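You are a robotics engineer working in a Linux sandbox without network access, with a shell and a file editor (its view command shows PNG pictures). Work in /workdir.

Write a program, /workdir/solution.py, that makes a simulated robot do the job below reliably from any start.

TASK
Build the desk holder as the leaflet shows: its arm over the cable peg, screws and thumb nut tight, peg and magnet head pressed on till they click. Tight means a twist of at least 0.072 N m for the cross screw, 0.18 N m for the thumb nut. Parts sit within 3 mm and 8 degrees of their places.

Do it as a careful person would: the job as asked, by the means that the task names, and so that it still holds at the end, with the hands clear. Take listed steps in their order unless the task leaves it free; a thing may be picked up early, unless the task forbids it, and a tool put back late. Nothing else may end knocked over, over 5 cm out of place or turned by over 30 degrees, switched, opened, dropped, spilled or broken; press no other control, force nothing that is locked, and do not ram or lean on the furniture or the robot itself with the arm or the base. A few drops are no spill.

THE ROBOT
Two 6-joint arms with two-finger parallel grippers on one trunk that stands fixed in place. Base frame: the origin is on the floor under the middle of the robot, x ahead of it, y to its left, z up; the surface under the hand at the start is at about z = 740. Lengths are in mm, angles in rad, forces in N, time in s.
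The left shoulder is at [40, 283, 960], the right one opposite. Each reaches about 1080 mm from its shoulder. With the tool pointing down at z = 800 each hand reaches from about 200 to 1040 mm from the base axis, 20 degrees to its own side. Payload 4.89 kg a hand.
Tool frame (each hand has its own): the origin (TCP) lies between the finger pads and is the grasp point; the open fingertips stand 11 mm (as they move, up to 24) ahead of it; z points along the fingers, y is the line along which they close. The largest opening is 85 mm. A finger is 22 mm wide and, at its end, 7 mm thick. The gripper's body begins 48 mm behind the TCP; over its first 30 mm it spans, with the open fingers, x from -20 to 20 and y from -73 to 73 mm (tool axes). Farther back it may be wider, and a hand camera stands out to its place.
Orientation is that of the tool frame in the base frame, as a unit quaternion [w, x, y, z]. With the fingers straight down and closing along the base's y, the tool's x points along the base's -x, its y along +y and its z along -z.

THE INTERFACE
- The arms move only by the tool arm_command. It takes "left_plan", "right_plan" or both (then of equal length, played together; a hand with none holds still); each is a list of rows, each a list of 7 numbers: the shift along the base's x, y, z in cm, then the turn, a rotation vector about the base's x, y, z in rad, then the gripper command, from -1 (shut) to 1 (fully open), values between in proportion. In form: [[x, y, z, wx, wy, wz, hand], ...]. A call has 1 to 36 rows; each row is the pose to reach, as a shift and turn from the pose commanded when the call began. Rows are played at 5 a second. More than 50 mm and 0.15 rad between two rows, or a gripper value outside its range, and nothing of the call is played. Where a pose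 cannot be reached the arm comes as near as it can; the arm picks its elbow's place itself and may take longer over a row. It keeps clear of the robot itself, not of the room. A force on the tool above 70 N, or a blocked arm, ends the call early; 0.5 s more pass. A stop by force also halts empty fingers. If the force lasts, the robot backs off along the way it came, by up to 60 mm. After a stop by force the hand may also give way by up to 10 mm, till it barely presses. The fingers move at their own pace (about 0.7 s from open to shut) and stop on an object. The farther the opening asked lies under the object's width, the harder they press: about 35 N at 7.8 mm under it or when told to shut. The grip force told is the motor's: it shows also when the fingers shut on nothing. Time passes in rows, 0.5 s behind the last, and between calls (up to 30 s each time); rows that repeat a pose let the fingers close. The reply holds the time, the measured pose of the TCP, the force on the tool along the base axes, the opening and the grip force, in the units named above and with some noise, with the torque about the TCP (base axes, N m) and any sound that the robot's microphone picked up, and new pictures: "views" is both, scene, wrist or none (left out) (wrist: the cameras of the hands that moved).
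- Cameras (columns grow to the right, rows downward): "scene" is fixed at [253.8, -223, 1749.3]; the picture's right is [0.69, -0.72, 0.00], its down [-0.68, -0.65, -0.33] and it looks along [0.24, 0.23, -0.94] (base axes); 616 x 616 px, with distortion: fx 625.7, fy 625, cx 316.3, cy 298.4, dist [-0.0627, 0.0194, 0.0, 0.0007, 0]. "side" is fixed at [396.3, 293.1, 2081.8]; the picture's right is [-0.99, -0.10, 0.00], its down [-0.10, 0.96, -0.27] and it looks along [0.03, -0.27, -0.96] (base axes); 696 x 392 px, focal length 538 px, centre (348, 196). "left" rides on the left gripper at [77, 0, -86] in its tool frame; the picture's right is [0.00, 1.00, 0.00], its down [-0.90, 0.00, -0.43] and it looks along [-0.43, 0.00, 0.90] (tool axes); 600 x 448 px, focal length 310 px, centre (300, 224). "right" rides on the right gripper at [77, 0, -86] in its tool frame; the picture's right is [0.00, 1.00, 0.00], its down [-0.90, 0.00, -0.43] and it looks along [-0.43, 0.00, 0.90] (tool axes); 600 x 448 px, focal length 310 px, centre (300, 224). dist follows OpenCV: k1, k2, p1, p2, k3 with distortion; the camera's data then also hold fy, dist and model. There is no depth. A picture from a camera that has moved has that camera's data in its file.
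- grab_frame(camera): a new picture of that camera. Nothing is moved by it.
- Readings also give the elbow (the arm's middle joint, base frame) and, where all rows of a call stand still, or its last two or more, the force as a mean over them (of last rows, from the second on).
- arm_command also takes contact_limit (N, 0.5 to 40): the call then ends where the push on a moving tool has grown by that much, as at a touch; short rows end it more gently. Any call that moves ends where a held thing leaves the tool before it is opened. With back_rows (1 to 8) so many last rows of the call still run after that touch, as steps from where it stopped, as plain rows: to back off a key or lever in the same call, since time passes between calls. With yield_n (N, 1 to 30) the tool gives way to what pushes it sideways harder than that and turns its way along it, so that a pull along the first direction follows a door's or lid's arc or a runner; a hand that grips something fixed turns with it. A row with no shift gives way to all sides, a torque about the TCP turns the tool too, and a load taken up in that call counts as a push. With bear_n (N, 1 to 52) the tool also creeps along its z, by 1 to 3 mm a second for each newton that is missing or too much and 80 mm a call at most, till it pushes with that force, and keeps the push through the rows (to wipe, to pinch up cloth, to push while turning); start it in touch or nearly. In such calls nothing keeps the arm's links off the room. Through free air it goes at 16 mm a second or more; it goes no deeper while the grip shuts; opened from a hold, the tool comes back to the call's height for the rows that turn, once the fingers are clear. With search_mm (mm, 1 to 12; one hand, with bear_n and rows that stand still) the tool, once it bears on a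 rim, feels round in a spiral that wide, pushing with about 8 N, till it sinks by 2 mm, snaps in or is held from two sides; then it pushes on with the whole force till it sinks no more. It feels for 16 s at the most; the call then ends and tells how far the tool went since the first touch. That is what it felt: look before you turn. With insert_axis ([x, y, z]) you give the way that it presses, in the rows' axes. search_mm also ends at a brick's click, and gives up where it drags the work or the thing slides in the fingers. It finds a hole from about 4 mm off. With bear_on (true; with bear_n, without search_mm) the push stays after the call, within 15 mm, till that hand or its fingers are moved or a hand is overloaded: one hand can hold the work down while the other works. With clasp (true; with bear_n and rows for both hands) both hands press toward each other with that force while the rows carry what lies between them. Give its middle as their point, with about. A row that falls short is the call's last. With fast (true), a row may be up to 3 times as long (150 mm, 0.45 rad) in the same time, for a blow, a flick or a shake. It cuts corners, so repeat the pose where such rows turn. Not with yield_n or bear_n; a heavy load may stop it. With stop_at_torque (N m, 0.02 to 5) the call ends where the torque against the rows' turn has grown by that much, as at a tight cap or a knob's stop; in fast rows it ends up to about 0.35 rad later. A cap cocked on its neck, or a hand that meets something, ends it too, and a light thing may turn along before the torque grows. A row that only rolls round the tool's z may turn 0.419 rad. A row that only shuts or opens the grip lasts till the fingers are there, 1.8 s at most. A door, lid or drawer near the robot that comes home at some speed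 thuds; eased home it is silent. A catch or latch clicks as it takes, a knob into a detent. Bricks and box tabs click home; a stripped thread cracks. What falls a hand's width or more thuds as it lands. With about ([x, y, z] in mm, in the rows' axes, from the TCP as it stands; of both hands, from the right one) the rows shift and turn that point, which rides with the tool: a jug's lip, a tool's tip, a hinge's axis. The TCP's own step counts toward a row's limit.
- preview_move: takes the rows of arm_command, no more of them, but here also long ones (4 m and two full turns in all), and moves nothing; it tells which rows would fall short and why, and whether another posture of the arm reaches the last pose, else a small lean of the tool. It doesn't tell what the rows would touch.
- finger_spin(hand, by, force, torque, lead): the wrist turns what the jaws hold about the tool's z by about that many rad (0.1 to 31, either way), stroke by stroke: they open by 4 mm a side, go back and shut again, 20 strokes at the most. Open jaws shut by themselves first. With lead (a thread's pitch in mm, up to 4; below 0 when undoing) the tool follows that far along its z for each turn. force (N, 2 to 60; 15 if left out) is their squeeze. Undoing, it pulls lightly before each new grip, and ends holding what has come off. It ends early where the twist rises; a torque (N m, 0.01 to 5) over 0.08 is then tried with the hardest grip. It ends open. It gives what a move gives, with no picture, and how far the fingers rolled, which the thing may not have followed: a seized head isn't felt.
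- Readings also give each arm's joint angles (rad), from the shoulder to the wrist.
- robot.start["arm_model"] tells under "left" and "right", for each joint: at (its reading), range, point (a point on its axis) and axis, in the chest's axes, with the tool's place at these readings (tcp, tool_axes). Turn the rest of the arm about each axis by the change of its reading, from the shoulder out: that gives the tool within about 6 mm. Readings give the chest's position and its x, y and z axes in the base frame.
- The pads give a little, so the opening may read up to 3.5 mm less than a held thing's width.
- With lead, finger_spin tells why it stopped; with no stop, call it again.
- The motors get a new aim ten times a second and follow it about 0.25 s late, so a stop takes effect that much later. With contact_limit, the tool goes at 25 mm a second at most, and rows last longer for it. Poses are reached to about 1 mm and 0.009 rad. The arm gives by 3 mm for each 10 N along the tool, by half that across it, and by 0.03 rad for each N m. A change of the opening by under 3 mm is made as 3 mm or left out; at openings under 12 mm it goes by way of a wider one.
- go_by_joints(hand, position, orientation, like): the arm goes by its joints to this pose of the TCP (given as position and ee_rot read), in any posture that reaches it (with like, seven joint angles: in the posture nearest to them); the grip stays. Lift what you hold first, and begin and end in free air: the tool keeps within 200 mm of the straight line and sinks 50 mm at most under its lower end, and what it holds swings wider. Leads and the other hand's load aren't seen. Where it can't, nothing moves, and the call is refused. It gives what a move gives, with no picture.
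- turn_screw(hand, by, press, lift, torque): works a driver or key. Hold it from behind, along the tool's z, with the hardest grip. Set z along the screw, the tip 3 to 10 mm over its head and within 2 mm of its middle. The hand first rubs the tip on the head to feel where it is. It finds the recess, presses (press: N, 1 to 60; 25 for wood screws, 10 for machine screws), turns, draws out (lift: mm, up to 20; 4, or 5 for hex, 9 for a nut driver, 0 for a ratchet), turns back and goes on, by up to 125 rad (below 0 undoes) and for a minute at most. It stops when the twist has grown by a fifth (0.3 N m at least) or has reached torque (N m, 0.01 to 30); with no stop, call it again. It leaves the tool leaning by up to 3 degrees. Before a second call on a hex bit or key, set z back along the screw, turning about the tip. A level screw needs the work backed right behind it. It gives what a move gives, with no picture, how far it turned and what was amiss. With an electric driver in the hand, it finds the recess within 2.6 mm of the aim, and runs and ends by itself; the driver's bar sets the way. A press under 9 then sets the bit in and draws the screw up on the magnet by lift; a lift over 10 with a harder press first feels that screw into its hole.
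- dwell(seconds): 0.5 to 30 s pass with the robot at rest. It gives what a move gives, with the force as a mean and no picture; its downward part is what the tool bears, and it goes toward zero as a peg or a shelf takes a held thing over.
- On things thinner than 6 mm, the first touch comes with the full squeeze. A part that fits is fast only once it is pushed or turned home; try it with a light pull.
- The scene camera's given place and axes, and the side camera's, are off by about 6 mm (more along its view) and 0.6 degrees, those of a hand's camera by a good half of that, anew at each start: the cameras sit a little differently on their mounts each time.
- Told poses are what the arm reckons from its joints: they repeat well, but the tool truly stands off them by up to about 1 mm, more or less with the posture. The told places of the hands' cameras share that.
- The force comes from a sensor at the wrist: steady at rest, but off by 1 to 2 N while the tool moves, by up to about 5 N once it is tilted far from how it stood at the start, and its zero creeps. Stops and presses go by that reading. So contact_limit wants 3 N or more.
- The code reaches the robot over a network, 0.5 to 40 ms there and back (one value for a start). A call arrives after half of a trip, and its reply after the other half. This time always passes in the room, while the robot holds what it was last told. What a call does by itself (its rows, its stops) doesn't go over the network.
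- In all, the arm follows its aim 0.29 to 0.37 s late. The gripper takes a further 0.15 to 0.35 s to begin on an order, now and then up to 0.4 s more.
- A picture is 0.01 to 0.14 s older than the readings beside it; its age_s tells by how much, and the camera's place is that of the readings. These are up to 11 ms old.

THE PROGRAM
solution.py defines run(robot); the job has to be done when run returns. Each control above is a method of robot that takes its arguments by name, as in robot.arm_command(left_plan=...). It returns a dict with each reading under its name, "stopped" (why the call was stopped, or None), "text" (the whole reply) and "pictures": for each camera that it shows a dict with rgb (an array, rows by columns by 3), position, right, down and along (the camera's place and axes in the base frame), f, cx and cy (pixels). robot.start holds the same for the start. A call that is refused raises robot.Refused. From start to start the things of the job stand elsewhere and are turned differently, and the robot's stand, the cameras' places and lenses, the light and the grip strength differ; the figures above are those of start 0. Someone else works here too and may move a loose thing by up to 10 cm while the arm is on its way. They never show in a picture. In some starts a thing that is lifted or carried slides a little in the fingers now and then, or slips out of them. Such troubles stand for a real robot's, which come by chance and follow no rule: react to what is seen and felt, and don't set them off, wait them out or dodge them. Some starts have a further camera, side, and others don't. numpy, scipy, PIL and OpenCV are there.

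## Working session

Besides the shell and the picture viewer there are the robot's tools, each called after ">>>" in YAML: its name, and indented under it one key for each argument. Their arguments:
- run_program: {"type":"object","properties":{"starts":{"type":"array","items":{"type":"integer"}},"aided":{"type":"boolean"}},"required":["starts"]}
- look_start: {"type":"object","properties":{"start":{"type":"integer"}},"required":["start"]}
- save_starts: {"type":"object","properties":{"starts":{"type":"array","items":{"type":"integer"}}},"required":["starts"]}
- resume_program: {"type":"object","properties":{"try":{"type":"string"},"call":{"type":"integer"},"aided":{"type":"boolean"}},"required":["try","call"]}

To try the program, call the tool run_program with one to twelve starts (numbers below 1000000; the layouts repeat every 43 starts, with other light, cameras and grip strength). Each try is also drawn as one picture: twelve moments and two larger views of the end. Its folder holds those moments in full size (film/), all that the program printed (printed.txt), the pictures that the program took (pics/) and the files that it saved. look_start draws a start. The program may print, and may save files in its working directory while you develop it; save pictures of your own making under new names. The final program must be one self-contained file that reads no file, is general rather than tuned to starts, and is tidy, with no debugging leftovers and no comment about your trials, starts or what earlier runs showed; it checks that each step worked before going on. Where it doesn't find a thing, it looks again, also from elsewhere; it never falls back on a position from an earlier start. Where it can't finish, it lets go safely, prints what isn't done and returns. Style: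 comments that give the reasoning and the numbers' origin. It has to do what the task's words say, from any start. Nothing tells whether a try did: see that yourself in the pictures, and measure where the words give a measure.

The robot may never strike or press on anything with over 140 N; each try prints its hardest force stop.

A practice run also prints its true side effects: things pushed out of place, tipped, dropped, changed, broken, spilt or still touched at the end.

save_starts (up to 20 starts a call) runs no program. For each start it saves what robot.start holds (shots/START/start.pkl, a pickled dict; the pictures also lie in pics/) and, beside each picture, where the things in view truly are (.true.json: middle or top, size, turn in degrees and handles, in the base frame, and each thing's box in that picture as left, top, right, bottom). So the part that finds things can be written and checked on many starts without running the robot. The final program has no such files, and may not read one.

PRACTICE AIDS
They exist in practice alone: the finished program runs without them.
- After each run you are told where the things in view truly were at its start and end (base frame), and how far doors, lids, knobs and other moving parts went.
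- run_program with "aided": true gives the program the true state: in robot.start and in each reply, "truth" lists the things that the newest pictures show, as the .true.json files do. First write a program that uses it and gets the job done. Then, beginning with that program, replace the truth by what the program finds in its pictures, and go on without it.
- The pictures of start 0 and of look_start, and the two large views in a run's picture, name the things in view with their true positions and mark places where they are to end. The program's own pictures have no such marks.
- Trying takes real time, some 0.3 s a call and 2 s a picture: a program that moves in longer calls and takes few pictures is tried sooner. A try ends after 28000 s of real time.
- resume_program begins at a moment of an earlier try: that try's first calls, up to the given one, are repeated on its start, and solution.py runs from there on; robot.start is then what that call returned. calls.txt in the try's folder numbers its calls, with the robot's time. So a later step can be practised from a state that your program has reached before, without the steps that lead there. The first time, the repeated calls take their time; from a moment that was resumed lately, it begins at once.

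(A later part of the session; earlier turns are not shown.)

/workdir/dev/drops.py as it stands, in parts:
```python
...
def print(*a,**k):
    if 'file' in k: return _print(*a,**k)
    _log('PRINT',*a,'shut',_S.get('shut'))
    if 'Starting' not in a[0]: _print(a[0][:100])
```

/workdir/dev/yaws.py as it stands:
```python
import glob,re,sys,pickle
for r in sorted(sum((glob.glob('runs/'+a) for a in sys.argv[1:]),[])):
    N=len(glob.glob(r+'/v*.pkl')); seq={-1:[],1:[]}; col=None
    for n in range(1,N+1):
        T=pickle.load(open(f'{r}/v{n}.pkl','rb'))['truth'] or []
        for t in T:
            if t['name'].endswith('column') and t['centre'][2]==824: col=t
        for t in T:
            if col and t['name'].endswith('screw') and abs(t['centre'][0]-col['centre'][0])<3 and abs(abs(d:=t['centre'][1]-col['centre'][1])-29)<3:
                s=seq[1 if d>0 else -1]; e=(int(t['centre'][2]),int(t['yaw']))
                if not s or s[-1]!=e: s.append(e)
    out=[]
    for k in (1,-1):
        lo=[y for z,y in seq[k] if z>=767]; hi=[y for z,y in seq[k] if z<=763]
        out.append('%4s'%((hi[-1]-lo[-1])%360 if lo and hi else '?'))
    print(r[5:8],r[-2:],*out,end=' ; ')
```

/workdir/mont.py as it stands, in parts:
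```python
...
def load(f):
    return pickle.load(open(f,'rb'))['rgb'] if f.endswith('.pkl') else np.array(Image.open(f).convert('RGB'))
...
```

```bash
cd /workdir && python3 dev/yaws.py '050*' '051*' '042_start9[67]' '039*'; echo; grep -E "turn_scre|measure \[screw" runs/050_start18/log.txt | cut -c1-260; cat > /tmp/t.py <<'E'
import pickle,glob
r='runs/050_start18'; p=None
for n in range(1,len(glob.glob(r+'/v*.pkl'))+1):
    T=[(*map(int,t['centre']),int(t['yaw']),t['tilt']) for t in pickle.load(open(f'{r}/v{n}.pkl','rb'))['truth'] or [] if t['name'].endswith('screw') and t['centre'][0]>590]
    if T and T!=p: print(n,T); p=T
E
python3 /tmp/t.py
```

```text
039 71  122  120 ; 039 72  122  118 ; 039 73  121  116 ; 039 74  123  118 ; 039 75  117  120 ; 039 76  123  117 ; 039 77  121  119 ; 039 78  118  118 ; 039 79  117  111 ; 039 80  120  122 ; 039 81  112  125 ; 039 82  124  118 ; 042 96  158  120 ; 042 97  125  119 ; 050 18  120    ? ; 051 28  123  120 ; 
 1453 measure [screw] -> 0.07 [fit(63.1 33.3 10.6 t18.5 y1.4) s0.42 m55 fit(63.5 31.8 8.7 t18.1 y1.9) s0.47 m69] v39 true(-20 169 19 t0)(65 28 15 t0)
 1524 measure [screw] -> 0.37 [fit(72.2 -21.4 16.1 t75.0 y-136.2) s0.32 m23 fit(69.6 -20.4 14.0 t58.7 y-153.5) s0.39 m46] v45 true(65 -30 15 t0)(65 28 15 t0)
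 1534 measure [screw] -> 0.36 [fit(63.4 33.0 14.0 t0.0 y0.0) s0.28 m14 fit(62.7 35.2 14.0 t9.8 y0.4) s0.28 m15] v47 true(65 -30 15 t0)(65 28 15 t0)
 1659    #321 turn_scre {} p [600.0, 50.0, 950.2] F [0.2, -0.4, -0.9] T 0.02 w 29.3 ['turned: 14.364']
 1724    #326 turn_scre {} p [599.6, 49.8, 948.7] F [0.2, -0.8, -0.3] T 0.01 w 29.3 ['turned: 6.65']
 1788    #331 turn_scre {} p [600.0, 50.8, 942.7] F [-0.4, -1.7, 0.7] T -0.12 w 29.3 ['turned: 5.847', 'stopped: the twist has grown']
 1906    #374 turn_scre {} p [599.6, -8.4, 949.8] F [0.0, -0.5, -1.2] T 0.02 w 29.3 ['turned: 13.666']
 1966    #379 turn_scre {} p [600.3, -8.5, 949.1] F [-0.5, -1.3, -0.9] T 0.02 w 29.3 ['turned: 8.221']
 2024    #384 turn_scre {} p [599.9, -8.9, 942.3] F [0.3, -1.9, 0.3] T 0.05 w 29.3 ['turned: 7.854', 'stopped: the twist has grown']
 2221 measure [screw] -> -4.12 [fit(67.0 27.4 10.1 t29.8 y102.3) s0.35 m35 fit(67.7 24.0 7.6 t35.0 y100.9) s0.45 m66] v60 true(65 -30 12 t0)(65 28 11 t0)
 2229 measure [screw] -> -3.53 [fit(63.9 -19.5 16.1 t75.0 y-87.5) s0.34 m33 fit(64.4 -19.9 11.7 t58.6 y-88.7) s0.41 m49] v62 true(65 -30 12 t0)(65 28 11 t0)
37 [(601, 50, 787, 30, 0)]
38 [(600, 49, 767, 35, 0)]
43 [(600, -8, 787, -91, 1), (600, 49, 767, 35, 0)]
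44 [(600, -9, 767, -91, 0), (600, 49, 767, 35, 0)]
54 [(600, -9, 767, -91, 0), (600, 49, 763, 154, 0)]
56 [(600, -9, 764, -27, 0), (600, 49, 763, 155, 0)]
88 [(600, -9, 764, -27, 0)]
```

```bash
cd /workdir; sed -n '/#326 turn/,/set_down/p' runs/050_start18/log.txt | cut -c1-170 | grep -v -E "home_in|track|touch|bear_n"; grep -E "turn_scre" runs/042_start96/log.txt | cut -c1-200
```

```text
 1724    #326 turn_scre {} p [599.6, 49.8, 948.7] F [0.2, -0.8, -0.3] T 0.01 w 29.3 ['turned: 6.65']
 1724    screw in tool [  0.41   0.84 174.83] [65 29 197 lean 0 -0 spin -156]
 1729 feel [] -> [-1.07  0.02] [ 65.02  29.19 199.73]
 1788    #331 turn_scre {} p [600.0, 50.8, 942.7] F [-0.4, -1.7, 0.7] T -0.12 w 29.3 ['turned: 5.847', 'stopped: the twist has grown']
 1788    screw in tool [ -0.83   0.29 168.83] [65 30 191 lean -0 -0 spin -125]
 1791 feel [] -> [ 0.47 -0.08] [ 65.12  30.19 190.73]
 1795 feel [] -> [-0.08 -0.  ] [ 65.12  30.19 190.73]
 1800 feel [] -> [-0.68  0.03] [ 65.12  30.09 192.33]
 1804 feel [] -> [-0.76  0.04] [ 65.22  30.09 194.63]
 1808 feel [] -> [-0.26  0.02] [ 65.12  29.99 196.33]
 1812 feel [] -> [-0.05  0.01] [ 65.42  29.79 198.43]
 1829 check_hold v54 d [-0.    0.17 -0.  ] [-0.04  0.    0.  ] fit(26.3 -19.3 40.8 t0.2 y0.5) s0.75 m146
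 1832 feel [] -> [-0.8   0.04] [ 25.46 -19.44 217.09]
 1832 find_tip v54 0.0 held [  0.18   0.1  175.89]
 1838 check_hold v55 d [ 0.   -0.07 -0.  ] [ 0.03  0.   -0.  ] fit(64.9 -29.2 39.0 t0.1 y0.4) s0.77 m153
 1841 feel [] -> [-0.66  0.05] [ 64.06 -29.4  214.82]
 1847 feel [] -> [-0.59  0.04] [ 65.16 -28.31 202.82]
 1906    #374 turn_scre {} p [599.6, -8.4, 949.8] F [0.0, -0.5, -1.2] T 0.02 w 29.3 ['turned: 13.666']
 1906    screw in tool [  0.38   0.38 176.02] [65 -29 198 lean 0 -0 spin -150]
 1911 feel [] -> [-0.85  0.01] [ 64.86 -28.81 200.72]
 1966    #379 turn_scre {} p [600.3, -8.5, 949.1] F [-0.5, -1.3, -0.9] T 0.02 w 29.3 ['turned: 8.221']
 1966    screw in tool [  0.05   0.34 175.32] [65 -29 197 lean 0 0 spin -158]
 1970 feel [] -> [-0.95  0.  ] [ 65.56 -29.11 199.92]
 2024    #384 turn_scre {} p [599.9, -8.9, 942.3] F [0.3, -1.9, 0.3] T 0.05 w 29.3 ['turned: 7.854', 'stopped: the twist has grown']
 2024    screw in tool [  0.24   0.   168.52] [65 -30 191 lean 0 -0 spin -160]
 2027 feel [] -> [0.07 0.05] [ 65.26 -29.52 190.52]
 2031 feel [] -> [0.06 0.05] [ 65.26 -29.52 190.52]
 2035 feel [] -> [-0.27  0.16] [ 65.26 -29.52 190.52]
 2039 feel [] -> [0.09 0.09] [ 65.26 -29.62 190.52]
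 2044 feel [] -> [0.41 0.12] [ 65.26 -29.52 190.52]
 2048 feel [] -> [-0.08  0.13] [ 65.26 -29.52 190.52]
 2052 feel [] -> [-0.47  0.15] [ 65.26 -29.52 190.52]
 2056 feel [] -> [-0.47  0.19] [ 65.26 -29.52 190.52]
 2060 feel [] -> [-0.25  0.16] [ 65.26 -29.52 190.52]
 2065 feel [] -> [-0.28  0.19] [ 65.26 -29.52 190.52]
 2069 feel [] -> [-0.17  0.22] [ 65.26 -29.52 190.52]
 2073 feel [] -> [-0.11  0.24] [ 65.26 -29.52 190.52]
 2077 feel [] -> [0.4  0.26] [ 65.26 -29.52 190.52]
 2082 feel [] -> [-0.98  0.26] [ 65.36 -29.52 190.52]
 2086 feel [] -> [-0.6   0.28] [ 65.36 -29.52 190.52]
 2090 feel [] -> [0.12 0.3 ] [ 66.06 -29.52 190.52]
 2094 feel [] -> [0.22 0.32] [ 66.26 -29.02 190.52]
 2098 feel [] -> [-0.    0.32] [ 65.46 -29.12 190.52]
 2103 feel [] -> [-0.58  0.35] [ 65.06 -29.22 190.42]
 2107 feel [] -> [0.47 0.38] [ 65.76 -29.92 190.52]
 2111 feel [] -> [0.28 0.43] [ 65.46 -29.42 190.52]
 2115 feel [] -> [-0.07  0.4 ] [ 64.46 -30.62 190.52]
 2120 feel [] -> [0.08 0.33] [ 63.86 -31.32 190.42]
 2133    #478 arm_comma {} p [599.2, -10.5, 943.0] F [-0.2, 0.3, -0.3] T 0.04 w 29.3 ['left hand out of reach, approached as far as the arm can: row 13 (row 13: joint 6 a
 2136 feel [] -> [-0.18  0.04] [ 64.26 -30.92 191.22]
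 2140 feel [] -> [0.11 0.03] [ 65.56 -30.12 190.92]
 2145 feel [] -> [-0.06  0.02] [ 63.96 -30.42 192.02]
 2149 feel [] -> [-0.08  0.04] [ 63.86 -30.32 194.12]
 2153 feel [] -> [-1.04  0.02] [ 64.46 -30.41 196.52]
 2157 feel [] -> [-0.93  0.04] [ 64.66 -30.61 198.32]
 2182 check_hold v56 d [-0.   -0.1  -0.01] [ 0.03  0.   -0.  ] fit(19.7 255.9 87.5 t0.2 y0.1) s0.69 m131
 2186 feel [] -> [0.01 0.05] [ 19.4  255.08 263.42]
 2195 lower [] -> -0.55 
 2206 set_down [] -> None 
  612    #380 turn_scre {} p [500.0, 99.1, 948.0] F [0.3, 0.4, -0.6] T -0.01 w 29.2 ['turned: 1.937', 'stopped: the bit has found no recess']
  715    #423 turn_scre {} p [499.5, 99.1, 946.6] F [-0.1, 0.5, -0.9] T -0.01 w 29.2 ['turned: 12.671']
  773    #428 turn_scre {} p [499.0, 99.9, 942.5] F [-0.1, 0.7, -1.2] T -0.01 w 29.2 ['turned: 8.255']
  823    #433 turn_scre {} p [501.2, 100.5, 936.8] F [-0.4, 0.3, 1.3] T 0.0 w 29.2 ['turned: 0.593', 'stopped: the twist has grown']
  936    #475 turn_scre {} p [498.7, 41.5, 945.2] F [-0.2, 0.7, -1.4] T -0.02 w 29.2 ['turned: 13.718']
  997    #480 turn_scre {} p [499.4, 40.7, 941.4] F [-0.6, 0.7, -1.3] T 0.0 w 29.2 ['turned: 8.255']
 1060    #485 turn_scre {} p [500.4, 42.0, 934.3] F [-0.5, 1.0, -0.1] T -0.01 w 29.2 ['turned: 6.318', 'stopped: the twist has grown']
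```

```bash
cd /workdir && ls && cat src/d_hand.py
```

```text
build.sh
dev
lg
mont.py
pics
runs
shots
solution.py
src
start0
tab.py
v
# ---------------------------------------------------------------- one arm

DOWN = turn(Y, 180)     # the tool pointing down, its camera toward the robot
WIDE = 85.0
GIVE = 0.42             # mm for each N that the tool bears down with, as measured from its commanded pose
LEANS = sorted({side * lean for side in (-1, 1) for lean in (0, 6, 12, 18, 25, *range(35, 160, 10))})


def attitude(tool):
    """Splits the tool's orientation into a spin about the vertical and a lean (a rotation vector)."""
    lean = swing(-Z, tool[:3, 2])
    rest = lean.T @ tool @ DOWN
    return np.r_[rotation_vector(lean)[:2], np.arctan2(rest[1, 0], rest[0, 0])]


def from_attitude(position, lean_and_spin):
    return screw_motion(np.r_[position, lean_and_spin[:2], 0]) @ turn(Z, np.degrees(lean_and_spin[2])) @ DOWN


@dataclass
class Posture:
    """How the arm stands for a pose of the tool."""
    spin: float         # the tool's turn about the vertical, counted the way the last joint gets there
    strain: float       # 0 when at ease, inf when out of reach
    links: np.ndarray   # points along wrist and forearm


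class Hand:
    """Moves one arm and reads its sensors."""

    def __init__(self, robot, name):
        self.robot, self.name = robot, name
        self.shoulder = np.add(robot.start["arm_model"][name]["point"][0], robot.start["chest position"])
        self.side = np.sign(self.shoulder[1])
        self.camera = Camera()
        self.read(robot.start)
        self.aim = self.reached     # the pose last commanded, in the base frame; rows count from it
        self.jaw = min(self.opening, WIDE)

    def read(self, reply):
        self.reply = reply
        self.reached = shift(reply[self.name + "_position"])
        self.reached[:3, :3] = Rotation.from_quat(np.roll(reply[self.name + "_ee_rot"], -1)).as_matrix()
        self.force = np.array(reply.get(self.name + "_mean force", reply[self.name + "_ft_force"]))
        self.torque = np.array(reply[self.name + "_torque"])
        self.opening = min(reply[self.name + "_gripper_width"], WIDE)

    @property
    def tool(self):
        return inv(self.camera.pallet) @ self.reached

    @property
    def commanded(self):
        return inv(self.camera.pallet) @ self.aim

    @property
    def parking(self):
        """Out to its own side, over the boxes and under the shelf."""
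        return inv(self.camera.pallet) @ shift(450, 640 * self.side, 1120) @ DOWN

    def posture(self, tool):
        """Solves the arm (elbow up); the link lengths are those of arm_model."""
        shoulder = apply(inv(self.camera.pallet), self.shoulder)
        wrist = apply(tool, (0, 0, -242))
        x, y, _ = wrist - shoulder
        heading = np.arctan2(y, x) + self.side * np.arcsin(min(134 / np.hypot(x, y), 1))
        across = np.array([-np.sin(heading), np.cos(heading), 0])
        inward = unit(np.cross(across, tool[:3, 2]))
        roll = np.arctan2(inward @ tool[:3, 1], inward @ tool[:3, 0])
        knuckle = wrist + 100 * inward
        forearm = knuckle + 127 * self.side * across
        span, along = norm(forearm - shoulder), unit(forearm - shoulder)
        ahead = (span ** 2 + 425 ** 2 - 392 ** 2) / (2 * span)
        elbow = shoulder + ahead * along + np.sqrt(max(425 ** 2 - ahead ** 2, 0)) * np.cross(along, across)
        links = np.vstack([np.linspace(wrist, knuckle, 4), np.linspace(knuckle, forearm, 4),
                           np.linspace(forearm, elbow, 10)])
        gap = self.gap_to_robot(links, apply(tool, [(0, 0, -160), (0, 0, -80), (50, 0, -100)]))
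        strain = max(abs(roll) - 1.2, 0) * 2 + max(380 - np.hypot(x, y), 330 - span, span - 720, 120 - 2 * gap, 0) / 5
        if abs(roll) > 2.9 or not 160 < span < 795 or abs(across @ tool[:3, 2]) > 0.9 or gap < 0:
            strain = np.inf
        return Posture(heading + roll, strain, links)

    def gap_to_robot(self, links, body):
        """How far these points in the arm's links and the gripper's body keep from where preview_move begins to
        refuse them: near the other arm's shoulder, the arm's own one, and the plate that carries both."""
        x, y, z = apply(self.camera.pallet, np.vstack([links, body])).T
        other = norm([x - 150 + 0.2 * np.maximum(z - 960, 0), y + 333 * self.side, np.minimum(z - 960, 0)], axis=0)
        own = norm(apply(self.camera.pallet, body[0]) - self.shoulder)
        plate = np.hypot(np.maximum(x - 141, 0), np.maximum(z - 786, 0))
        return min(other.min() - 145, own - 230, plate.min() - 97)

    def way(self, start, end, step=45.0, angle=0.11):
        """Poses along the straight line to the end, turning the way round that the last joint can follow."""
        first, change = attitude(start), attitude(end) - attitude(start)
        by_joints = self.posture(end).spin - self.posture(start).spin
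        change[2] = by_joints + wrap(change[2] - by_joints)
        run = end[:3, 3] - start[:3, 3]
        count = int(max(norm(run) / step, (norm(change[:2]) + abs(change[2])) / angle)) + 1
        return [from_attitude(start[:3, 3] + share * run, first + share * change)
                for share in np.arange(1, count + 1) / count]

    def rows(self, poses):
        rows, last = [], np.zeros(3)
        for pose in poses:
            pose = self.camera.pallet @ pose
            short = rotation_vector(pose @ inv(self.aim))
            last = min((short, short - 2 * np.pi * unit(short)), key=lambda vector: norm(vector - last))
            rows.append([*(pose[:3, 3] - self.aim[:3, 3]) / 10, *last, 2 * self.jaw / WIDE - 1])
        return np.array(rows).tolist()

    def reaches(self, stops):
        """Whether the arm gets to each of these poses in turn without meeting the robot or a joint's end."""
        poses = [pose for a, b in zip([self.tool] + stops, stops) for pose in self.way(a, b, 1000, 1.5)]
        try:
            return "fall short" not in self.robot.preview_move(**{self.name + "_plan": self.rows(poses)})["text"]
        except self.robot.Refused:
            return False

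    def play(self, poses, **options):
        """Plays the poses as rows; returns why that was stopped, or None."""
        while poses:
            # A call ends before it has turned half way round, where rotation vectors become ambiguous.
            turns = [norm(row[3:6]) for row in self.rows(poses[:36])]
            count = next((k for k, angle in enumerate(turns) if angle > 2.5), len(turns))
            self.read(self.robot.arm_command(**{self.name + "_plan": self.rows(poses[:count])}, **options))
            self.aim, poses = self.camera.pallet @ poses[count - 1], poses[count:]
            # After a stop or a row out of reach the robot counts on from where the tool is; after a press,
            # from as much deeper as the arm gave.
            short = "out of reach" in self.reply["text"] or norm((self.aim - self.reached)[:3, 3]) > 12
            if self.reply["stopped"] or "bear_n" in options or short:
                self.aim = raised(self.reached, -GIVE * np.clip(self.force[2], 0, options.get("bear_n", 0)))
            if self.reply["stopped"]:
                return self.reply["stopped"]
            if poses and short:
                return "out of reach"
        return None

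    def move(self, *stops, step=45.0, **options):
        """Goes in straight lines through these poses, with a short halt at each."""
        angle = 0.25 if options.get("fast") else 0.11
        starts = [self.commanded, *stops]
        return self.play([pose for a, b in zip(starts, stops) for pose in self.way(a, b, step, angle) + [b]], **options)

    def trim(self, turning):
        """Takes some of the servos' steady error out of the next move.

        They make no turn under 0.009 rad, so the orientation is only trimmed for a move that turns anyway.
        """
        error = np.r_[(self.reached - self.aim)[:3, 3], turning * rotation_vector(self.reached @ inv(self.aim))]
        self.aim = turned_about(self.aim[:3, 3], 0.4 * error) @ self.aim

    def home_in(self, target, height, point, **options):
        """Comes down to the target from this height, so that this point of the tool frame arrives exactly."""
        self.trim(turning=False)
        if stop := self.move(raised(target, height / 2), step=5, **options):
            return stop
        self.trim(turning=False)
        return self.move(shift((target - self.tool)[:3, :3] @ point) @ target, step=5, **options)

    def stay(self, rows, **options):
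        return self.play([self.commanded] * rows, **options)

    def press(self, force, rows=6, **options):
        """Bears straight down with this force, however the tool leans."""
        if degrees_between(self.tool[:3, 2], -Z) > 3:
            options["insert_axis"] = [0, 0, -1]
        return self.stay(rows, bear_n=force, **options)

    def set_jaw(self, opening):
        self.jaw = opening
        self.stay(3)

    def skill(self, name, **arguments):
        """Runs one of the robot's own routines; returns why it stopped, or None."""
        self.read(getattr(self.robot, name)(hand=self.name, **arguments))
        self.aim = self.reached
        return self.reply["stopped"]

    def feel(self):
        """The upward force on the resting tool and the torque about the vertical, as means."""
        readings = []
        for _ in range(3):
            self.read(self.robot.dwell(seconds=0.5))
            readings.append((self.force[2], self.torque[2]))
        return np.mean(readings, axis=0)

    def look(self):
        picture = self.robot.grab_frame(camera=self.name)["pictures"][self.name]
        return self.camera.take(picture, self.reached, self.opening)
```

```bash
cd /workdir && cat src/f_job.py
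```

```text
# ---------------------------------------------------------------- the job

# The task asks for 0.072 and 0.18 N m.  These are well above that and above the sensor's noise of 0.015 N m.
SCREW_TORQUE, NUT_TORQUE = 0.15, 0.3
PULL = 1.5              # N: more than any part weighs, less than it takes to tip the base
SCREW_TRAVEL = 4.0      # from sitting on its thread to tight
# A part counts as placed within this; the task allows 3 mm and 8 degrees, the rest is for the error of measuring.
NEAR, UPRIGHT = 2.2, 6.0


class Job(Bench):
    """The leaflet's steps."""

    def __init__(self, robot):
        base = Part("base", BASE, None, BASE_IN_NEST, entry=0, lean=0, pose=BASE_IN_NEST)
        self.peg = Part("cable peg", PEG, base, shift(-28, 0, 2), entry=7, lean=60, loose=7)
        self.column = column = Part("column", COLUMN, base, shift(25, 0, 9), entry=3, lean=20)
        self.screws = [Part("screw", SCREW, column, shift(0, y, -1), entry=6, lean=60, drop=2.5,
                            home=shift(-20, tube, 12), socket=10) for y, tube in ((29, 120), (-29, 170))]
        self.driver = Part("screwdriver", DRIVER, self.screws[0], shift(0, 0, 14), entry=0, lean=0,
                           home=shift(19.5, 255, 0), socket=70)
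        self.cover = Part("foot cover", COVER, column, turn(Z, 90), entry=126, lean=35)
        self.arm = Part("arm", ARM, column, shift(0, 0, 105), entry=21, lean=25, home=shift(100.5, -130, 8))
        self.washer = Part("washer", WASHER, column, shift(0, 0, 115), entry=11, lean=25, drop=1.5,
                           home=shift(-40, -130, 8))
        self.nut = Part("thumb nut", NUT, column, shift(0, 0, 119), entry=7, lean=0, loose=6)
        self.head = Part("magnet head", HEAD, self.arm, shift(-53, 0, 17), entry=9, lean=20, loose=6)
        super().__init__(robot, base, [self.peg, column, *self.screws, self.driver, self.cover, self.arm, self.washer,
                                       self.nut, self.head])
        self.grasp = None       # the plan by which the load is held
        self.unloaded = None    # what the hand felt when it last touched nothing

    def steps(self):
        return [("finding the parts", self.get_ready),
                ("pressing in the cable peg", lambda: self.press_on(self.peg)),
                ("setting the column in its pocket", lambda: self.set_on(self.column)),
                ("setting the first screw in", lambda: self.set_on(self.column, self.screws[0])),
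                ("setting the second screw in", lambda: self.set_on(self.screws[1])),
                ("tightening the screws", self.tighten_screws),
                ("sliding the foot cover on", lambda: self.set_on(self.cover)),
                ("setting the arm on", lambda: self.set_on(self.arm)),
                ("setting the washer on", lambda: self.set_on(self.washer)),
                ("screwing the thumb nut tight", self.screw_nut_on),
                ("pressing on the magnet head", lambda: self.press_on(self.head))]

    def attempt(self, name, step):
        for _ in range(14):
            try:
                self.let_go()
                return step()
            except (Retry, self.hand.robot.Refused) as reason:
                print(f"Starting over with {name}: {reason}")
        raise GiveUp("it failed each time")

    def withdraw(self):
        """Leaves what is held and takes the hand away, or at least up."""
        try:
            self.attempt("taking the hand away", self.park)
        except GiveUp:
            self.hand.move(raised(self.hand.tool, 60), step=5, contact_limit=8)

    # ------------------------------------------------------------ taking and leaving parts

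    def fetch(self, part):
        """Takes the part in a grip that suits its seat, setting it down in between if need be."""
        for regrips in range(5):
            share = self.locate(part)
            # If its pose is in doubt or two tries have failed, it is first moved as it lies, and failing that, pushed.
            tries = 0 if part.is_home else part.misses_at(part.pose) % 4
            part.misses.append(part.pose)
            plan = self.plan_fitting(part) if share and tries < 2 else None
            if not (plan or regrips or tries > 2):
                plan = self.plan_clearing(part)
            if not plan:
                self.nudge(part)
                raise Retry(f"there is no way to grip the {part.name}")
            self.pick(part, plan, share if tries < 2 else 0)
            if self.grasp.final:
                return
            self.set_down()
        raise Retry(f"the {part.name} would not stand upright")

    def nudge(self, part):
        """Pushes the part toward open space with the shut fingertips.

        Every other push is so high up that a part on edge tips onto its foot.  The ones between are low, and can't
        pass over it.
        """
        part.nudges += 1
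        tipping = part.nudges % 2
        skin, others, pushes = apply(part.pose, part.shape.skin), self.solids(part), []
        middle = apply(part.pose, part.shape.balance)
        for bearing, spin, lean in itertools.product(range(0, 360, 20), range(0, 360, 45), (0, -20, 20, -35, 35)):
            way, tool = turn(Z, bearing)[:3, 0], turn(Z, bearing + spin) @ turn(Y, lean) @ DOWN
            fingers = apply(tool, gripper_skin(0)[0])
            front = (fingers[fingers[:, 2] < fingers[:, 2].min() + 8] @ way).max()
            lane = skin[np.abs((skin - middle) @ np.cross(Z, way)) < 11]
            low, high = np.percentile(lane[:, 2], (0, 100))
            point = np.r_[middle[:2], np.clip(high - 6, low + 1.5, high if tipping else low + 4)]
            back = ((lane[lane[:, 2] > point[2]] - point) @ way).min()
            start = shift(point - fingers[:, 2].min() * Z + way * (back - front - 3)) @ tool
            end = shift(28 * way) @ start
            gaps = [distances(others, skin + run * way + 2 * Z).min() for run in (0, 5, 15, 25)]
            if (min(gaps[1:]) > min(gaps[0], 0) and gaps[-1] > 0
                    and all(min(self.room(self.hand, pose, 0, others)) > 0 for pose in (start, end))):
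                ahead = (point + 40 * way)[None]
                space = distances(FIXTURES + self.things(part), ahead, 60)[0] - distances([PALLET], ahead, 100)[0]
                cost = abs(lean) / 4 - space + 200 * tipping * (way @ part.pose[:3, 2])
                pushes.append((cost, raised(start, 25), end))
        over = self.go_to_one_of([push[:2] for push in pushes], 0, 3)
        self.hand.move(raised(over, -25), next(end for _, pose, end in pushes if pose is over), step=3, contact_limit=6)
        self.hand.move(raised(self.hand.tool, 25))

    def pick(self, part, plan, share):
        """Checks from just above that the part is still there, then grips and lifts it."""
        hand, shape = plan.hand, part.shape
        tool = plan.pose @ plan.hold
        hover = apply(plan.pose, shape.skin)[:, 2].max() - apply(tool, gripper_skin(round(plan.opening))[0])[:, 2].min()
        self.arrive(raised(tool, max(hover, 6) + 14), plan.opening)
        play = 0.15 if part.socket and part.is_home else 1.5
        spread = (play, play, 0, 0, 0, 0.02 if shape.symmetry else 0)
        found = fit(shape, plan.pose, [self.look()], self.solids(part), spread)
        if found.share < 0.5 * share:
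            raise Retry(f"the {part.name} is no longer where it was")
        part.pose, tool, self.unloaded = found.pose, found.pose @ plan.hold, hand.feel()
        if stop := hand.move(raised(tool, 10), contact_limit=6) or hand.home_in(tool, 10, 20 * Z, contact_limit=6):
            raise Retry(stop)
        hand.set_jaw(0)
        if not -plan.grip.give < hand.opening - plan.grip.width < 2.5 + 2 * shape.slop:
            hand.set_jaw(plan.opening)
            raise Retry(f"the fingers missed the {part.name}")
        # The pads centre the part between them; along them it keeps whatever the hand was off by.
        self.held = shift((inv(hand.tool) @ tool)[:3, 3] * (1, 0, 1)) @ inv(plan.hold)
        self.load, self.grasp, part.fitted, part.misses = part, plan, False, []
        self.draw_out()
        self.check_load()
        if shape in (COLUMN, DRIVER):       # long enough to stay behind while the fingers slide up along them
            self.look_at_load()

    def draw_out(self):
        """Lifts the held part gently off the bench, or clear of the socket or seat that it is in."""
        hand, part = self.hand, self.load
        start, pose = hand.tool, hand.tool @ self.held
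        if norm((pose - part.place)[:3, 3]) < min(part.entry + 2, 12):
            if part is self.nut:
                self.spin(-1)
                hand.set_jaw(0)
            # The base stands loose in its nest, so a part that has caught in its seat would carry it off.
            hand.move(raised(hand.tool, 4), step=2)
            if (hand.feel() - self.unloaded)[0] < -PULL:
                hand.move(start, step=2)
                foot = shift(pose[:3, 3])       # it may have caught by being cocked, so it is set straight
                hand.move(foot @ swing(pose[:3, 2], Z) @ inv(foot) @ start, step=1, contact_limit=8)
                self.release()
                raise Retry(f"the {part.name} has already caught in its seat")
        rise = 20
        for place, depth in ((part.home, part.socket), (part.place, part.entry)):
            if place is not None and norm((pose - place)[:2, 3]) < 10:
                rise = max(rise, place[2, 3] + depth + 12 - pose[2, 3])
        if stop := hand.move(raised(hand.tool, rise), step=4, contact_limit=8):
            raise Retry(stop)

    def check_hold(self, view):
        """Measures how the part sits in the fingers: its weight may have made it slide, swivel or lag in a turn."""
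        shape, grip = self.load.shape, self.grasp.grip
        guess = view.tool @ self.held
        pads = shift(apply(guess, grip.point))      # y along the jaws, z as nearly up as their faces allow
        across = unit(np.cross(view.tool[:3, 1], Z))
        pads[:3, :3] = np.c_[across, view.tool[:3, 1], np.cross(across, view.tool[:3, 1])]
        may_spin = bool(shape.symmetry and not grip.flat)
        lopsided = abs(apply(inv(pads) @ guess, shape.balance)[0]) > 4
        play = 0.05 if shape in (SCREW, DRIVER) else 0.3        # their outlines tell less than the grip itself did
        found = fit(shape, guess, [view], (), (play, 0.15, play, 0.003, play / 60, 0.02 * may_spin), 3, pads)
        # Each further kind of change must explain the picture clearly better.  A screw is seen end on and held
        # by so little that it falls before a slide would show.
        slides = [0, 3, 6, 9, *range(13, 50 if shape in (COLUMN, DRIVER) else 14, 4)]
        pushed_up = list(range(-20, 0, 4)) * (shape is DRIVER)      # by pressing on the screws, as far as the palm
        kinds = (pushed_up + slides, [0], 0.14), (slides[:5], range(-24, 25, 8), 0.08 if lopsided else 0.2)
        for slides, swivels, margin in () if shape is SCREW else kinds:
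            spread = (0.5, 0.15, 1.5, 0.003, 0.05 if len(swivels) > 1 else 0.005, 0.04 * may_spin)
            changes = itertools.product(slides, swivels, (-7, 0, 7) if may_spin else [0])
            poses = [pads @ shift(0, 0, -slide) @ turn(Y, swivel) @ inv(pads) @ guess @ grip.spin(spin)
                     for slide, swivel, spin in changes]
            other = max((fit(shape, pose, [view], (), spread, 5, pads) for pose in poses), key=Fit.rank)
            if other.share > found.share + margin:
                found = other
        self.held = inv(view.tool) @ found.pose
        return found

    def check_load(self):
        if self.hand.opening < self.grasp.grip.width - self.grasp.grip.give - 1.5:
            raise Retry(f"the {self.load.name} slipped")

    def look_at_load(self):
        """Takes a picture of the held part and makes sure that the grip is still fit for the goal."""
        self.check_load()
        before, view = self.held, self.look()
        self.check_hold(view)
        moved = (view.tool @ (self.held - before))[:3, 3]
        if norm(moved) > 2.5:
            tips, rest = self.room(self.hand, self.grasp.goal @ inv(self.held), self.grasp.opening, self.solids())
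            # The column's pocket is too shallow to be told from its rim, once the grip is known less exactly.
            if rest < -1 or self.grasp.final and (tips < -1 or moved[2] < -11 or self.load is self.column):
                raise Retry(f"the {self.load.name} has shifted in the fingers")
        return view

    def hover(self, pose):
        """Brings the held part to this pose near its goal and looks at both.  Returns the view."""
        for _ in range(3):
            held = self.held
            self.travel(pose @ inv(held))
            view = self.look_at_load()
            if norm((self.held - held)[:3, 3]) < 2.5:
                break
        self.unloaded = self.hand.feel()
        return view

    def bring_over(self, height, aside=(0, 0)):
        """Brings the held part exactly this far over its goal, which follows the part that it goes on."""
        grasp, host = self.grasp, self.load.host
        view = self.hover(raised(grasp.goal, height + 12))
        if grasp.final:
            on_host = inv(host.pose) @ grasp.goal
            self.track(host, [view])
            grasp.goal = host.pose @ on_host
        self.hand.home_in(shift(*aside, height) @ grasp.goal @ inv(self.held), 12, self.held[:3, 3], contact_limit=4)

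    def height(self):
        """How far the held part is above its goal."""
        return (self.hand.tool @ self.held - self.grasp.goal)[2, 3]

    def lower(self, past):
        """Lowers the held part till it touches, at most this far past its goal.  Returns its height."""
        hand, depth = self.hand, self.height() + past
        if hand.move(raised(hand.commanded, -depth), step=1.2 if depth < 30 else 2.5, contact_limit=4):
            self.check_load()
            hand.press(4, rows=5)
        return self.height()

    def insert(self, entry, loose=0.0):
        """Lowers the held part in or onto its goal, feeling around wherever it lands on a rim."""
        past = 0 if self.grasp.final and self.load.drop else 1.5
        due = loose + min(0.4 * entry, 1.7)     # heights are felt to about 1.2 mm
        for tries in range(3):
            if tries:
                self.draw_out()
            self.bring_over(entry + 2)
            before, height, caught = np.inf, self.lower(past), True
            while caught and due < height < before - 1:
                self.hand.press(9, rows=3, search_mm=4)
                caught = "it sank" in self.hand.reply["text"]
                self.check_load()
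                before, height = height, self.lower(past)
                caught = caught or height < before - 2
            # A part that is caught from all sides but seems high may have slid down unseen; a look will tell.
            if caught and height <= (loose + min(0.6 * entry, 6) if tries else due):
                return
        raise Retry(f"the {self.load.name} would not go in")

    def tap_in(self, entry, asides):
        """Sets a long part in, trying these offsets in turn.  Dragged over the rim, it would swivel in the pads."""
        is_column = self.load is self.column
        for aside in asides:
            self.bring_over(entry + (2 if is_column else 6), aside)
            depth = entry - self.lower(past=1.5)
            if depth > entry / 2 if is_column else depth > 15 and self.is_in_bore():
                return
            self.draw_out()
        raise Retry(f"the {self.load.name} would not go in")

    def is_in_bore(self):
        """Whether the held part, just lifted, meets a wall on both sides along the jaws, where it can't swivel."""
        hand, lifted = self.hand, raised(self.hand.tool, 4)
        hand.move(lifted)
        walls = [hand.move(lifted @ shift(0, side, 0), step=1, contact_limit=3) for side in (-12, 12)]
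        hand.move(lifted, raised(lifted, -3))
        return all(walls)

    def release(self):
        """Opens the fingers and lifts them clear of the part."""
        hand, part = self.hand, self.load
        part.pose, self.load = hand.tool @ self.held, None
        hand.set_jaw(self.grasp.opening)
        tips = apply(hand.tool, gripper_skin(round(hand.opening))[0])
        hand.move(raised(hand.tool, apply(part.pose, part.shape.skin)[:, 2].max() - tips[:, 2].min() + 12), step=8)

    def set_down(self):
        """Leaves the held part at its goal: in its socket, or on the mat."""
        if not (self.load.socket and self.grasp.goal[2, 2] > 0.99):
            self.bring_over(6)
            self.lower(past=8)
        elif self.load is self.driver:
            # The bore takes the tip from 2.5 mm off.  A swivel in the pads moves it across the line between them.
            across = unit(np.cross((self.grasp.goal @ inv(self.held))[:3, 1], Z))[:2]
            self.tap_in(self.load.socket, np.outer((0, -4, 4, -8, 8, -12, 12), across))
        else:
            self.insert(self.load.socket)
        self.release()

    def let_go(self):
        """After a failure: sets down what is still held, as it is turned, or notes that it is lost."""
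        hand, part, grasp = self.hand, self.load, self.grasp
        if part is None:
            return
        hand.stay(4)
        taken_from, part.pose = part.pose, hand.tool @ self.held
        if hand.opening < 2:
            below = raised(part.pose, -apply(part.pose, part.shape.skin)[:, 2].min())
            part.pose, self.load = next(filter(part.is_over, (taken_from, part.place)), below), None
            return
        grasp.grip = replace(grasp.grip, width=min(grasp.grip.width, hand.opening + 2))     # it may hang by an end
        self.check_hold(self.look())
        part.pose = hand.tool @ self.held
        grasp.failures += 1
        if grasp.failures > 3:      # there seems to be no way to a better place
            hand.move(raised(hand.tool, TABLE_Z - hand.tool[2, 3]), step=3, contact_limit=4)
            self.release()
        else:
            grasp.goal, grasp.final = self.refuge(), False
            self.draw_out()
            self.set_down()

    def refuge(self):
        """A pose in which the held part can be left without tilting it: in its socket, or at a free place."""
        hand, part = self.hand, self.load
        if part.socket and degrees_between(part.pose[:3, 2], Z) < 30:
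            upright = swing(part.pose[:3, 2], Z) @ shift(-part.pose[:3, 3]) @ part.pose
            poses = [part.home @ turn(Z, spin) @ upright for spin in range(0, 360, 30)]
        else:
            poses = [pose for _, pose in self.free_poses(part, part.pose, 6)] or [self.grasp.pose]
        solids = self.solids()

        def cost(tool):
            room = min(self.room(hand, tool, self.grasp.opening, solids)[1], 8)
            return self.effort(hand, tool) - 5 * room + norm((tool - hand.tool)[:2, 3]) / 100

        tools = sorted((pose @ inv(self.held) for pose in poses), key=cost)
        return next((tool for tool in tools if hand.reaches([raised(tool, 130), tool])), tools[0]) @ self.held

    # ------------------------------------------------------------ fitting parts

    def track(self, host, views):
        """Measures where the base is in its nest and where the host is on it, as the arm reckons them here."""
        load = self.load.shape.at(views[0].tool @ self.held) if self.load else []
        found = fit(BASE, self.base.pose, views, self.things() + load, (0.7, 0.7, 0, 0, 0, 0.01))
        if found.share > 0.3:
            motion = found.pose @ inv(self.base.pose)
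            for part in [self.base] + [part for part in self.parts if part.fitted]:
                part.pose = motion @ part.pose
        if host.shape in (COLUMN, ARM):
            play = (0.2, 0.2, 0, 0, 0, 0.03 if host.shape is ARM else 0.003)
            found = fit(host.shape, host.pose, views, self.things(host) + load, play, frame=host.pose)
            if found.share > 0.3:
                host.pose = found.pose

    def measure(self, part):
        """How far the part stands above its seat, by two pictures; inf unless it is upright and straight over it."""
        if not part.is_over(part.place):
            return np.inf
        shape = part.shape
        views = self.views_of(apply(part.pose, shape.middle))
        self.track(part.host, views)
        seat, solids = part.place, self.solids(part)

        def best(offsets, spread):
            return max((fit(shape, shift(offset) @ seat, views, solids, spread) for offset in offsets), key=Fit.rank)

        on_axis = best(grid([0], [0], (-4, 0, 3, 6)), (0.2, 0.2, 1, 0.005, 0.005, 0.05))
        anywhere = best(grid((-3, 0, 3), (-3, 0, 3), (-3, 1, 5)), (2, 2, 3, 0.03, 0.03, 0.05))
        found = anywhere if anywhere.share > on_axis.share + 0.06 else on_axis
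        off = apply(inv(seat) @ found.pose, shape.middle) - shape.middle
        askew = np.degrees(norm(rotation_vector(inv(seat) @ found.pose)[:3 if shape.symmetry else 2]))
        lowest = -2 * NEAR - SCREW_TRAVEL * (shape is SCREW)
        part.fitted = found.share > 0.35 and norm(off[:2]) < NEAR and off[2] > lowest and askew < UPRIGHT
        if part.fitted and shape is SCREW:      # one that has fallen across its hole looks much like one in it
            fallen = fit_about(shape, apply(seat, shape.showy), self.muted(views, part), solids)
            part.fitted = not fallen or fallen.merit < found.merit + 20
        if not part.fitted:
            return np.inf
        part.pose = fit(shape, raised(seat, off[2] * (abs(off[2]) > NEAR)), views, solids, (0.5, 0.5, 0, 0, 0, 0.03),
                        frame=seat).pose
        return off[2]

    def put_on(self, part):
        self.fetch(part)
        if part is self.column:     # its pocket has 0.8 mm of play each way
            self.tap_in(part.entry, [(0, 0), (-0.6, 0), (0.6, 0), (0, -0.6), (0, 0.6)])
        else:
            self.insert(part.entry - part.drop, part.loose)

    def set_on(self, *parts):
        """Sets each of these parts on its seat, unless it is seen to be there."""
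        for part in parts:
            if self.measure(part) > NEAR:
                self.put_on(part)
                self.release()
                if self.measure(part) > NEAR:
                    raise Retry(f"the {part.name} is not on its seat")

    def press_on(self, part):
        """Sets the part on and presses it till it clicks: in the grip, or else with the shut fingertips."""
        if (height := self.measure(part)) == np.inf:
            self.put_on(part)
            # A leaning hand only starts it in its seat: under more force it would swivel in the pads.
            straight = degrees_between(self.hand.tool[:3, 2], -Z) < 15
            part.tight = self.click(22 if straight else 10, search_mm=4) or straight and self.click(36)
            self.hand.move(raised(self.hand.tool, -2))      # eases the push, or the fingers would flick it over
            self.release()
            height = self.measure(part)
        if part.fitted and (height > NEAR or not part.tight):
            top = apply(part.pose, (0, 0, part.shape.size[2] + finger_reach(0)))
            over = self.go_to_one_of([(0, shift(top + 20 * Z) @ spin @ DOWN) for spin in part.shape.spins], 0, 12)
            self.hand.move(raised(over, -24), step=3, contact_limit=4)
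            part.tight = self.click(25) or self.click(52) or part.tight
            self.hand.move(over)
            height = self.measure(part)
        if height > NEAR:
            raise Retry(f"the {part.name} did not go home")

    def click(self, force, **options):
        """Presses with this force; tells whether something clicked."""
        self.hand.press(force, rows=8, **options)
        clicked = "snap" in str(self.hand.reply.get("heard"))
        self.hand.press(force, rows=4)
        return clicked or "snap" in str(self.hand.reply.get("heard"))

    def tighten_screws(self):
        driver = self.driver
        for screw in self.screws:
            if not screw.tight:
                self.tighten(screw)
        if self.load is None and not driver.is_home:
            self.fetch(driver)
        if self.load:
            self.grasp.goal, self.grasp.final = driver.home, False
            self.set_down()
        self.locate(driver)
        if not driver.is_home:
            raise Retry("the screwdriver is not in its holder")
        for screw in self.screws:
            screw.tight = self.measure(screw) < NEAR - SCREW_TRAVEL
        if not all(screw.tight for screw in self.screws):
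            raise Retry("a screw is not down on the flange")

    def tighten(self, screw):
        self.driver.host = screw
        if self.load is None:
            self.set_on(screw)      # a falling driver may have knocked it out
            self.fetch(self.driver)
        hand, stop = self.hand, True
        for _ in range(10):
            if stop:
                self.aim_driver()
            else:
                hand.move(raised(hand.tool, 3))
            self.unloaded = hand.feel()
            stop = hand.skill("turn_screw", by=60, press=10, lift=4, torque=SCREW_TORQUE)
            self.check_load()
            screw.tight = "twist" in str(stop)
            if stop:
                self.free_bit()
            if screw.tight:
                return
        raise Retry("the screw would not get tight")

    def aim_driver(self):
        """Finds the driver's tip against a plain part of the base, then brings it 5 mm over the screw."""
        goal = self.grasp.goal
        goal[:3, 3] = self.driver.place[:3, 3]
        slant = apply(goal @ inv(self.held), self.hand.camera.told_mount[:3, 3]) - goal[:3, 3]
        backdrop = apply(self.base.pose, (-5, 20 * np.sign(goal[1, 3]), 9))
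        view = self.hover(shift(backdrop + slant * 32 / slant[2] - goal[:3, 3]) @ goal)
        tip, pads = self.held[:3, 3], apply(self.held, self.grasp.grip.point)
        offset = find_tip(view, apply(view.tool, tip)) or 0
        self.held = shift(pads) @ swing(unit(tip - pads), unit(tip + offset * X - pads)) @ shift(-pads) @ self.held
        if abs(self.held[0, 3]) > 4.5:
            raise Retry("the screwdriver has swivelled in the fingers")
        self.bring_over(5)

    def free_bit(self):
        """Draws the bit out by feel.  Under the last twist it is wedged and would lift the base from its nest."""
        hand, lifted = self.hand, 0
        for _ in range(30):
            push, twist = hand.feel() - self.unloaded
            tip = (hand.tool @ self.held)[:3, 3]
            rise = -2 if push < -PULL else 0 if abs(twist) > 0.035 else 2
            back = np.clip(-twist / 3, -0.04, 0.04)
            hand.move(turned_about(tip, (0, 0, rise, 0, 0, back)) @ hand.commanded)
            lifted += rise
            if lifted >= 10:
                return self.draw_out()
        raise GiveUp("the screwdriver is stuck in the screw")

    def screw_nut_on(self):
        self.put_on(self.nut)
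        stop = self.spin(1)
        self.release()
        if self.measure(self.nut) > NEAR or "torque asked for" not in str(stop):
            raise Retry("the thumb nut is not tight on the washer")

    def spin(self, sense):
        """Spins the held nut on (1) or off (-1) its thread, an M6 of 1 mm pitch.  Returns why that ended."""
        for _ in range(5):
            if stop := self.hand.skill("finger_spin", by=20 * sense, force=15, lead=sense,
                                       torque=NUT_TORQUE if sense > 0 else 2 * NUT_TORQUE):
                return stop
        return None


def run(robot):
    job = Job(robot)
    steps = job.steps()
    try:
        while steps:
            job.attempt(*steps[0])
            steps.pop(0)
        print("The desk holder is built.")
    except GiveUp as reason:
        print(f"Stopped at {steps[0][0]}: {reason}.  Not done: {', '.join(name for name, _ in steps)}.")
    job.withdraw()
```

```bash
cd /workdir && ls runs | tail -20; cat lg; grep -n "turn_screw" runs/050_start18/log.txt | cut -c1-300
```

```text
046_start110
046_start111
046_start112
046_start113
046_start114
046_start115
046_start116
046_start117
046_start118
046_start40
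046_start41
046_start42
047_start42
048_start17
048_start73
049_start18
049_start28
049_start42
050_start18
051_start28
#!/bin/bash
# lg RUN START FROM [N] [WIDTH] [EXCLUDE]
sed -n "/$3/,\$p" /workdir/runs/$1_start$2/log.txt | grep -v -E "home_in|PRINT|feel|survey|bear_n': 4|'touch'${6:+|$6}" | sed "s/arm_comma //; s/'contact_limit'/cl/; s/'insert_axis': \[0, 0, -1\]/ax/; s/ -> None//; s/stopped in row [0-9]* (\w* hand): //; s/-> plan //; s/ hand would fall short//; s/it sank and bears again, or is held from two sides/sank/" | cut -c1-${5:-170} | awk '{k=substr($0,7,40)} k!=p{print} {p=k}' | head -${4:-40}
```

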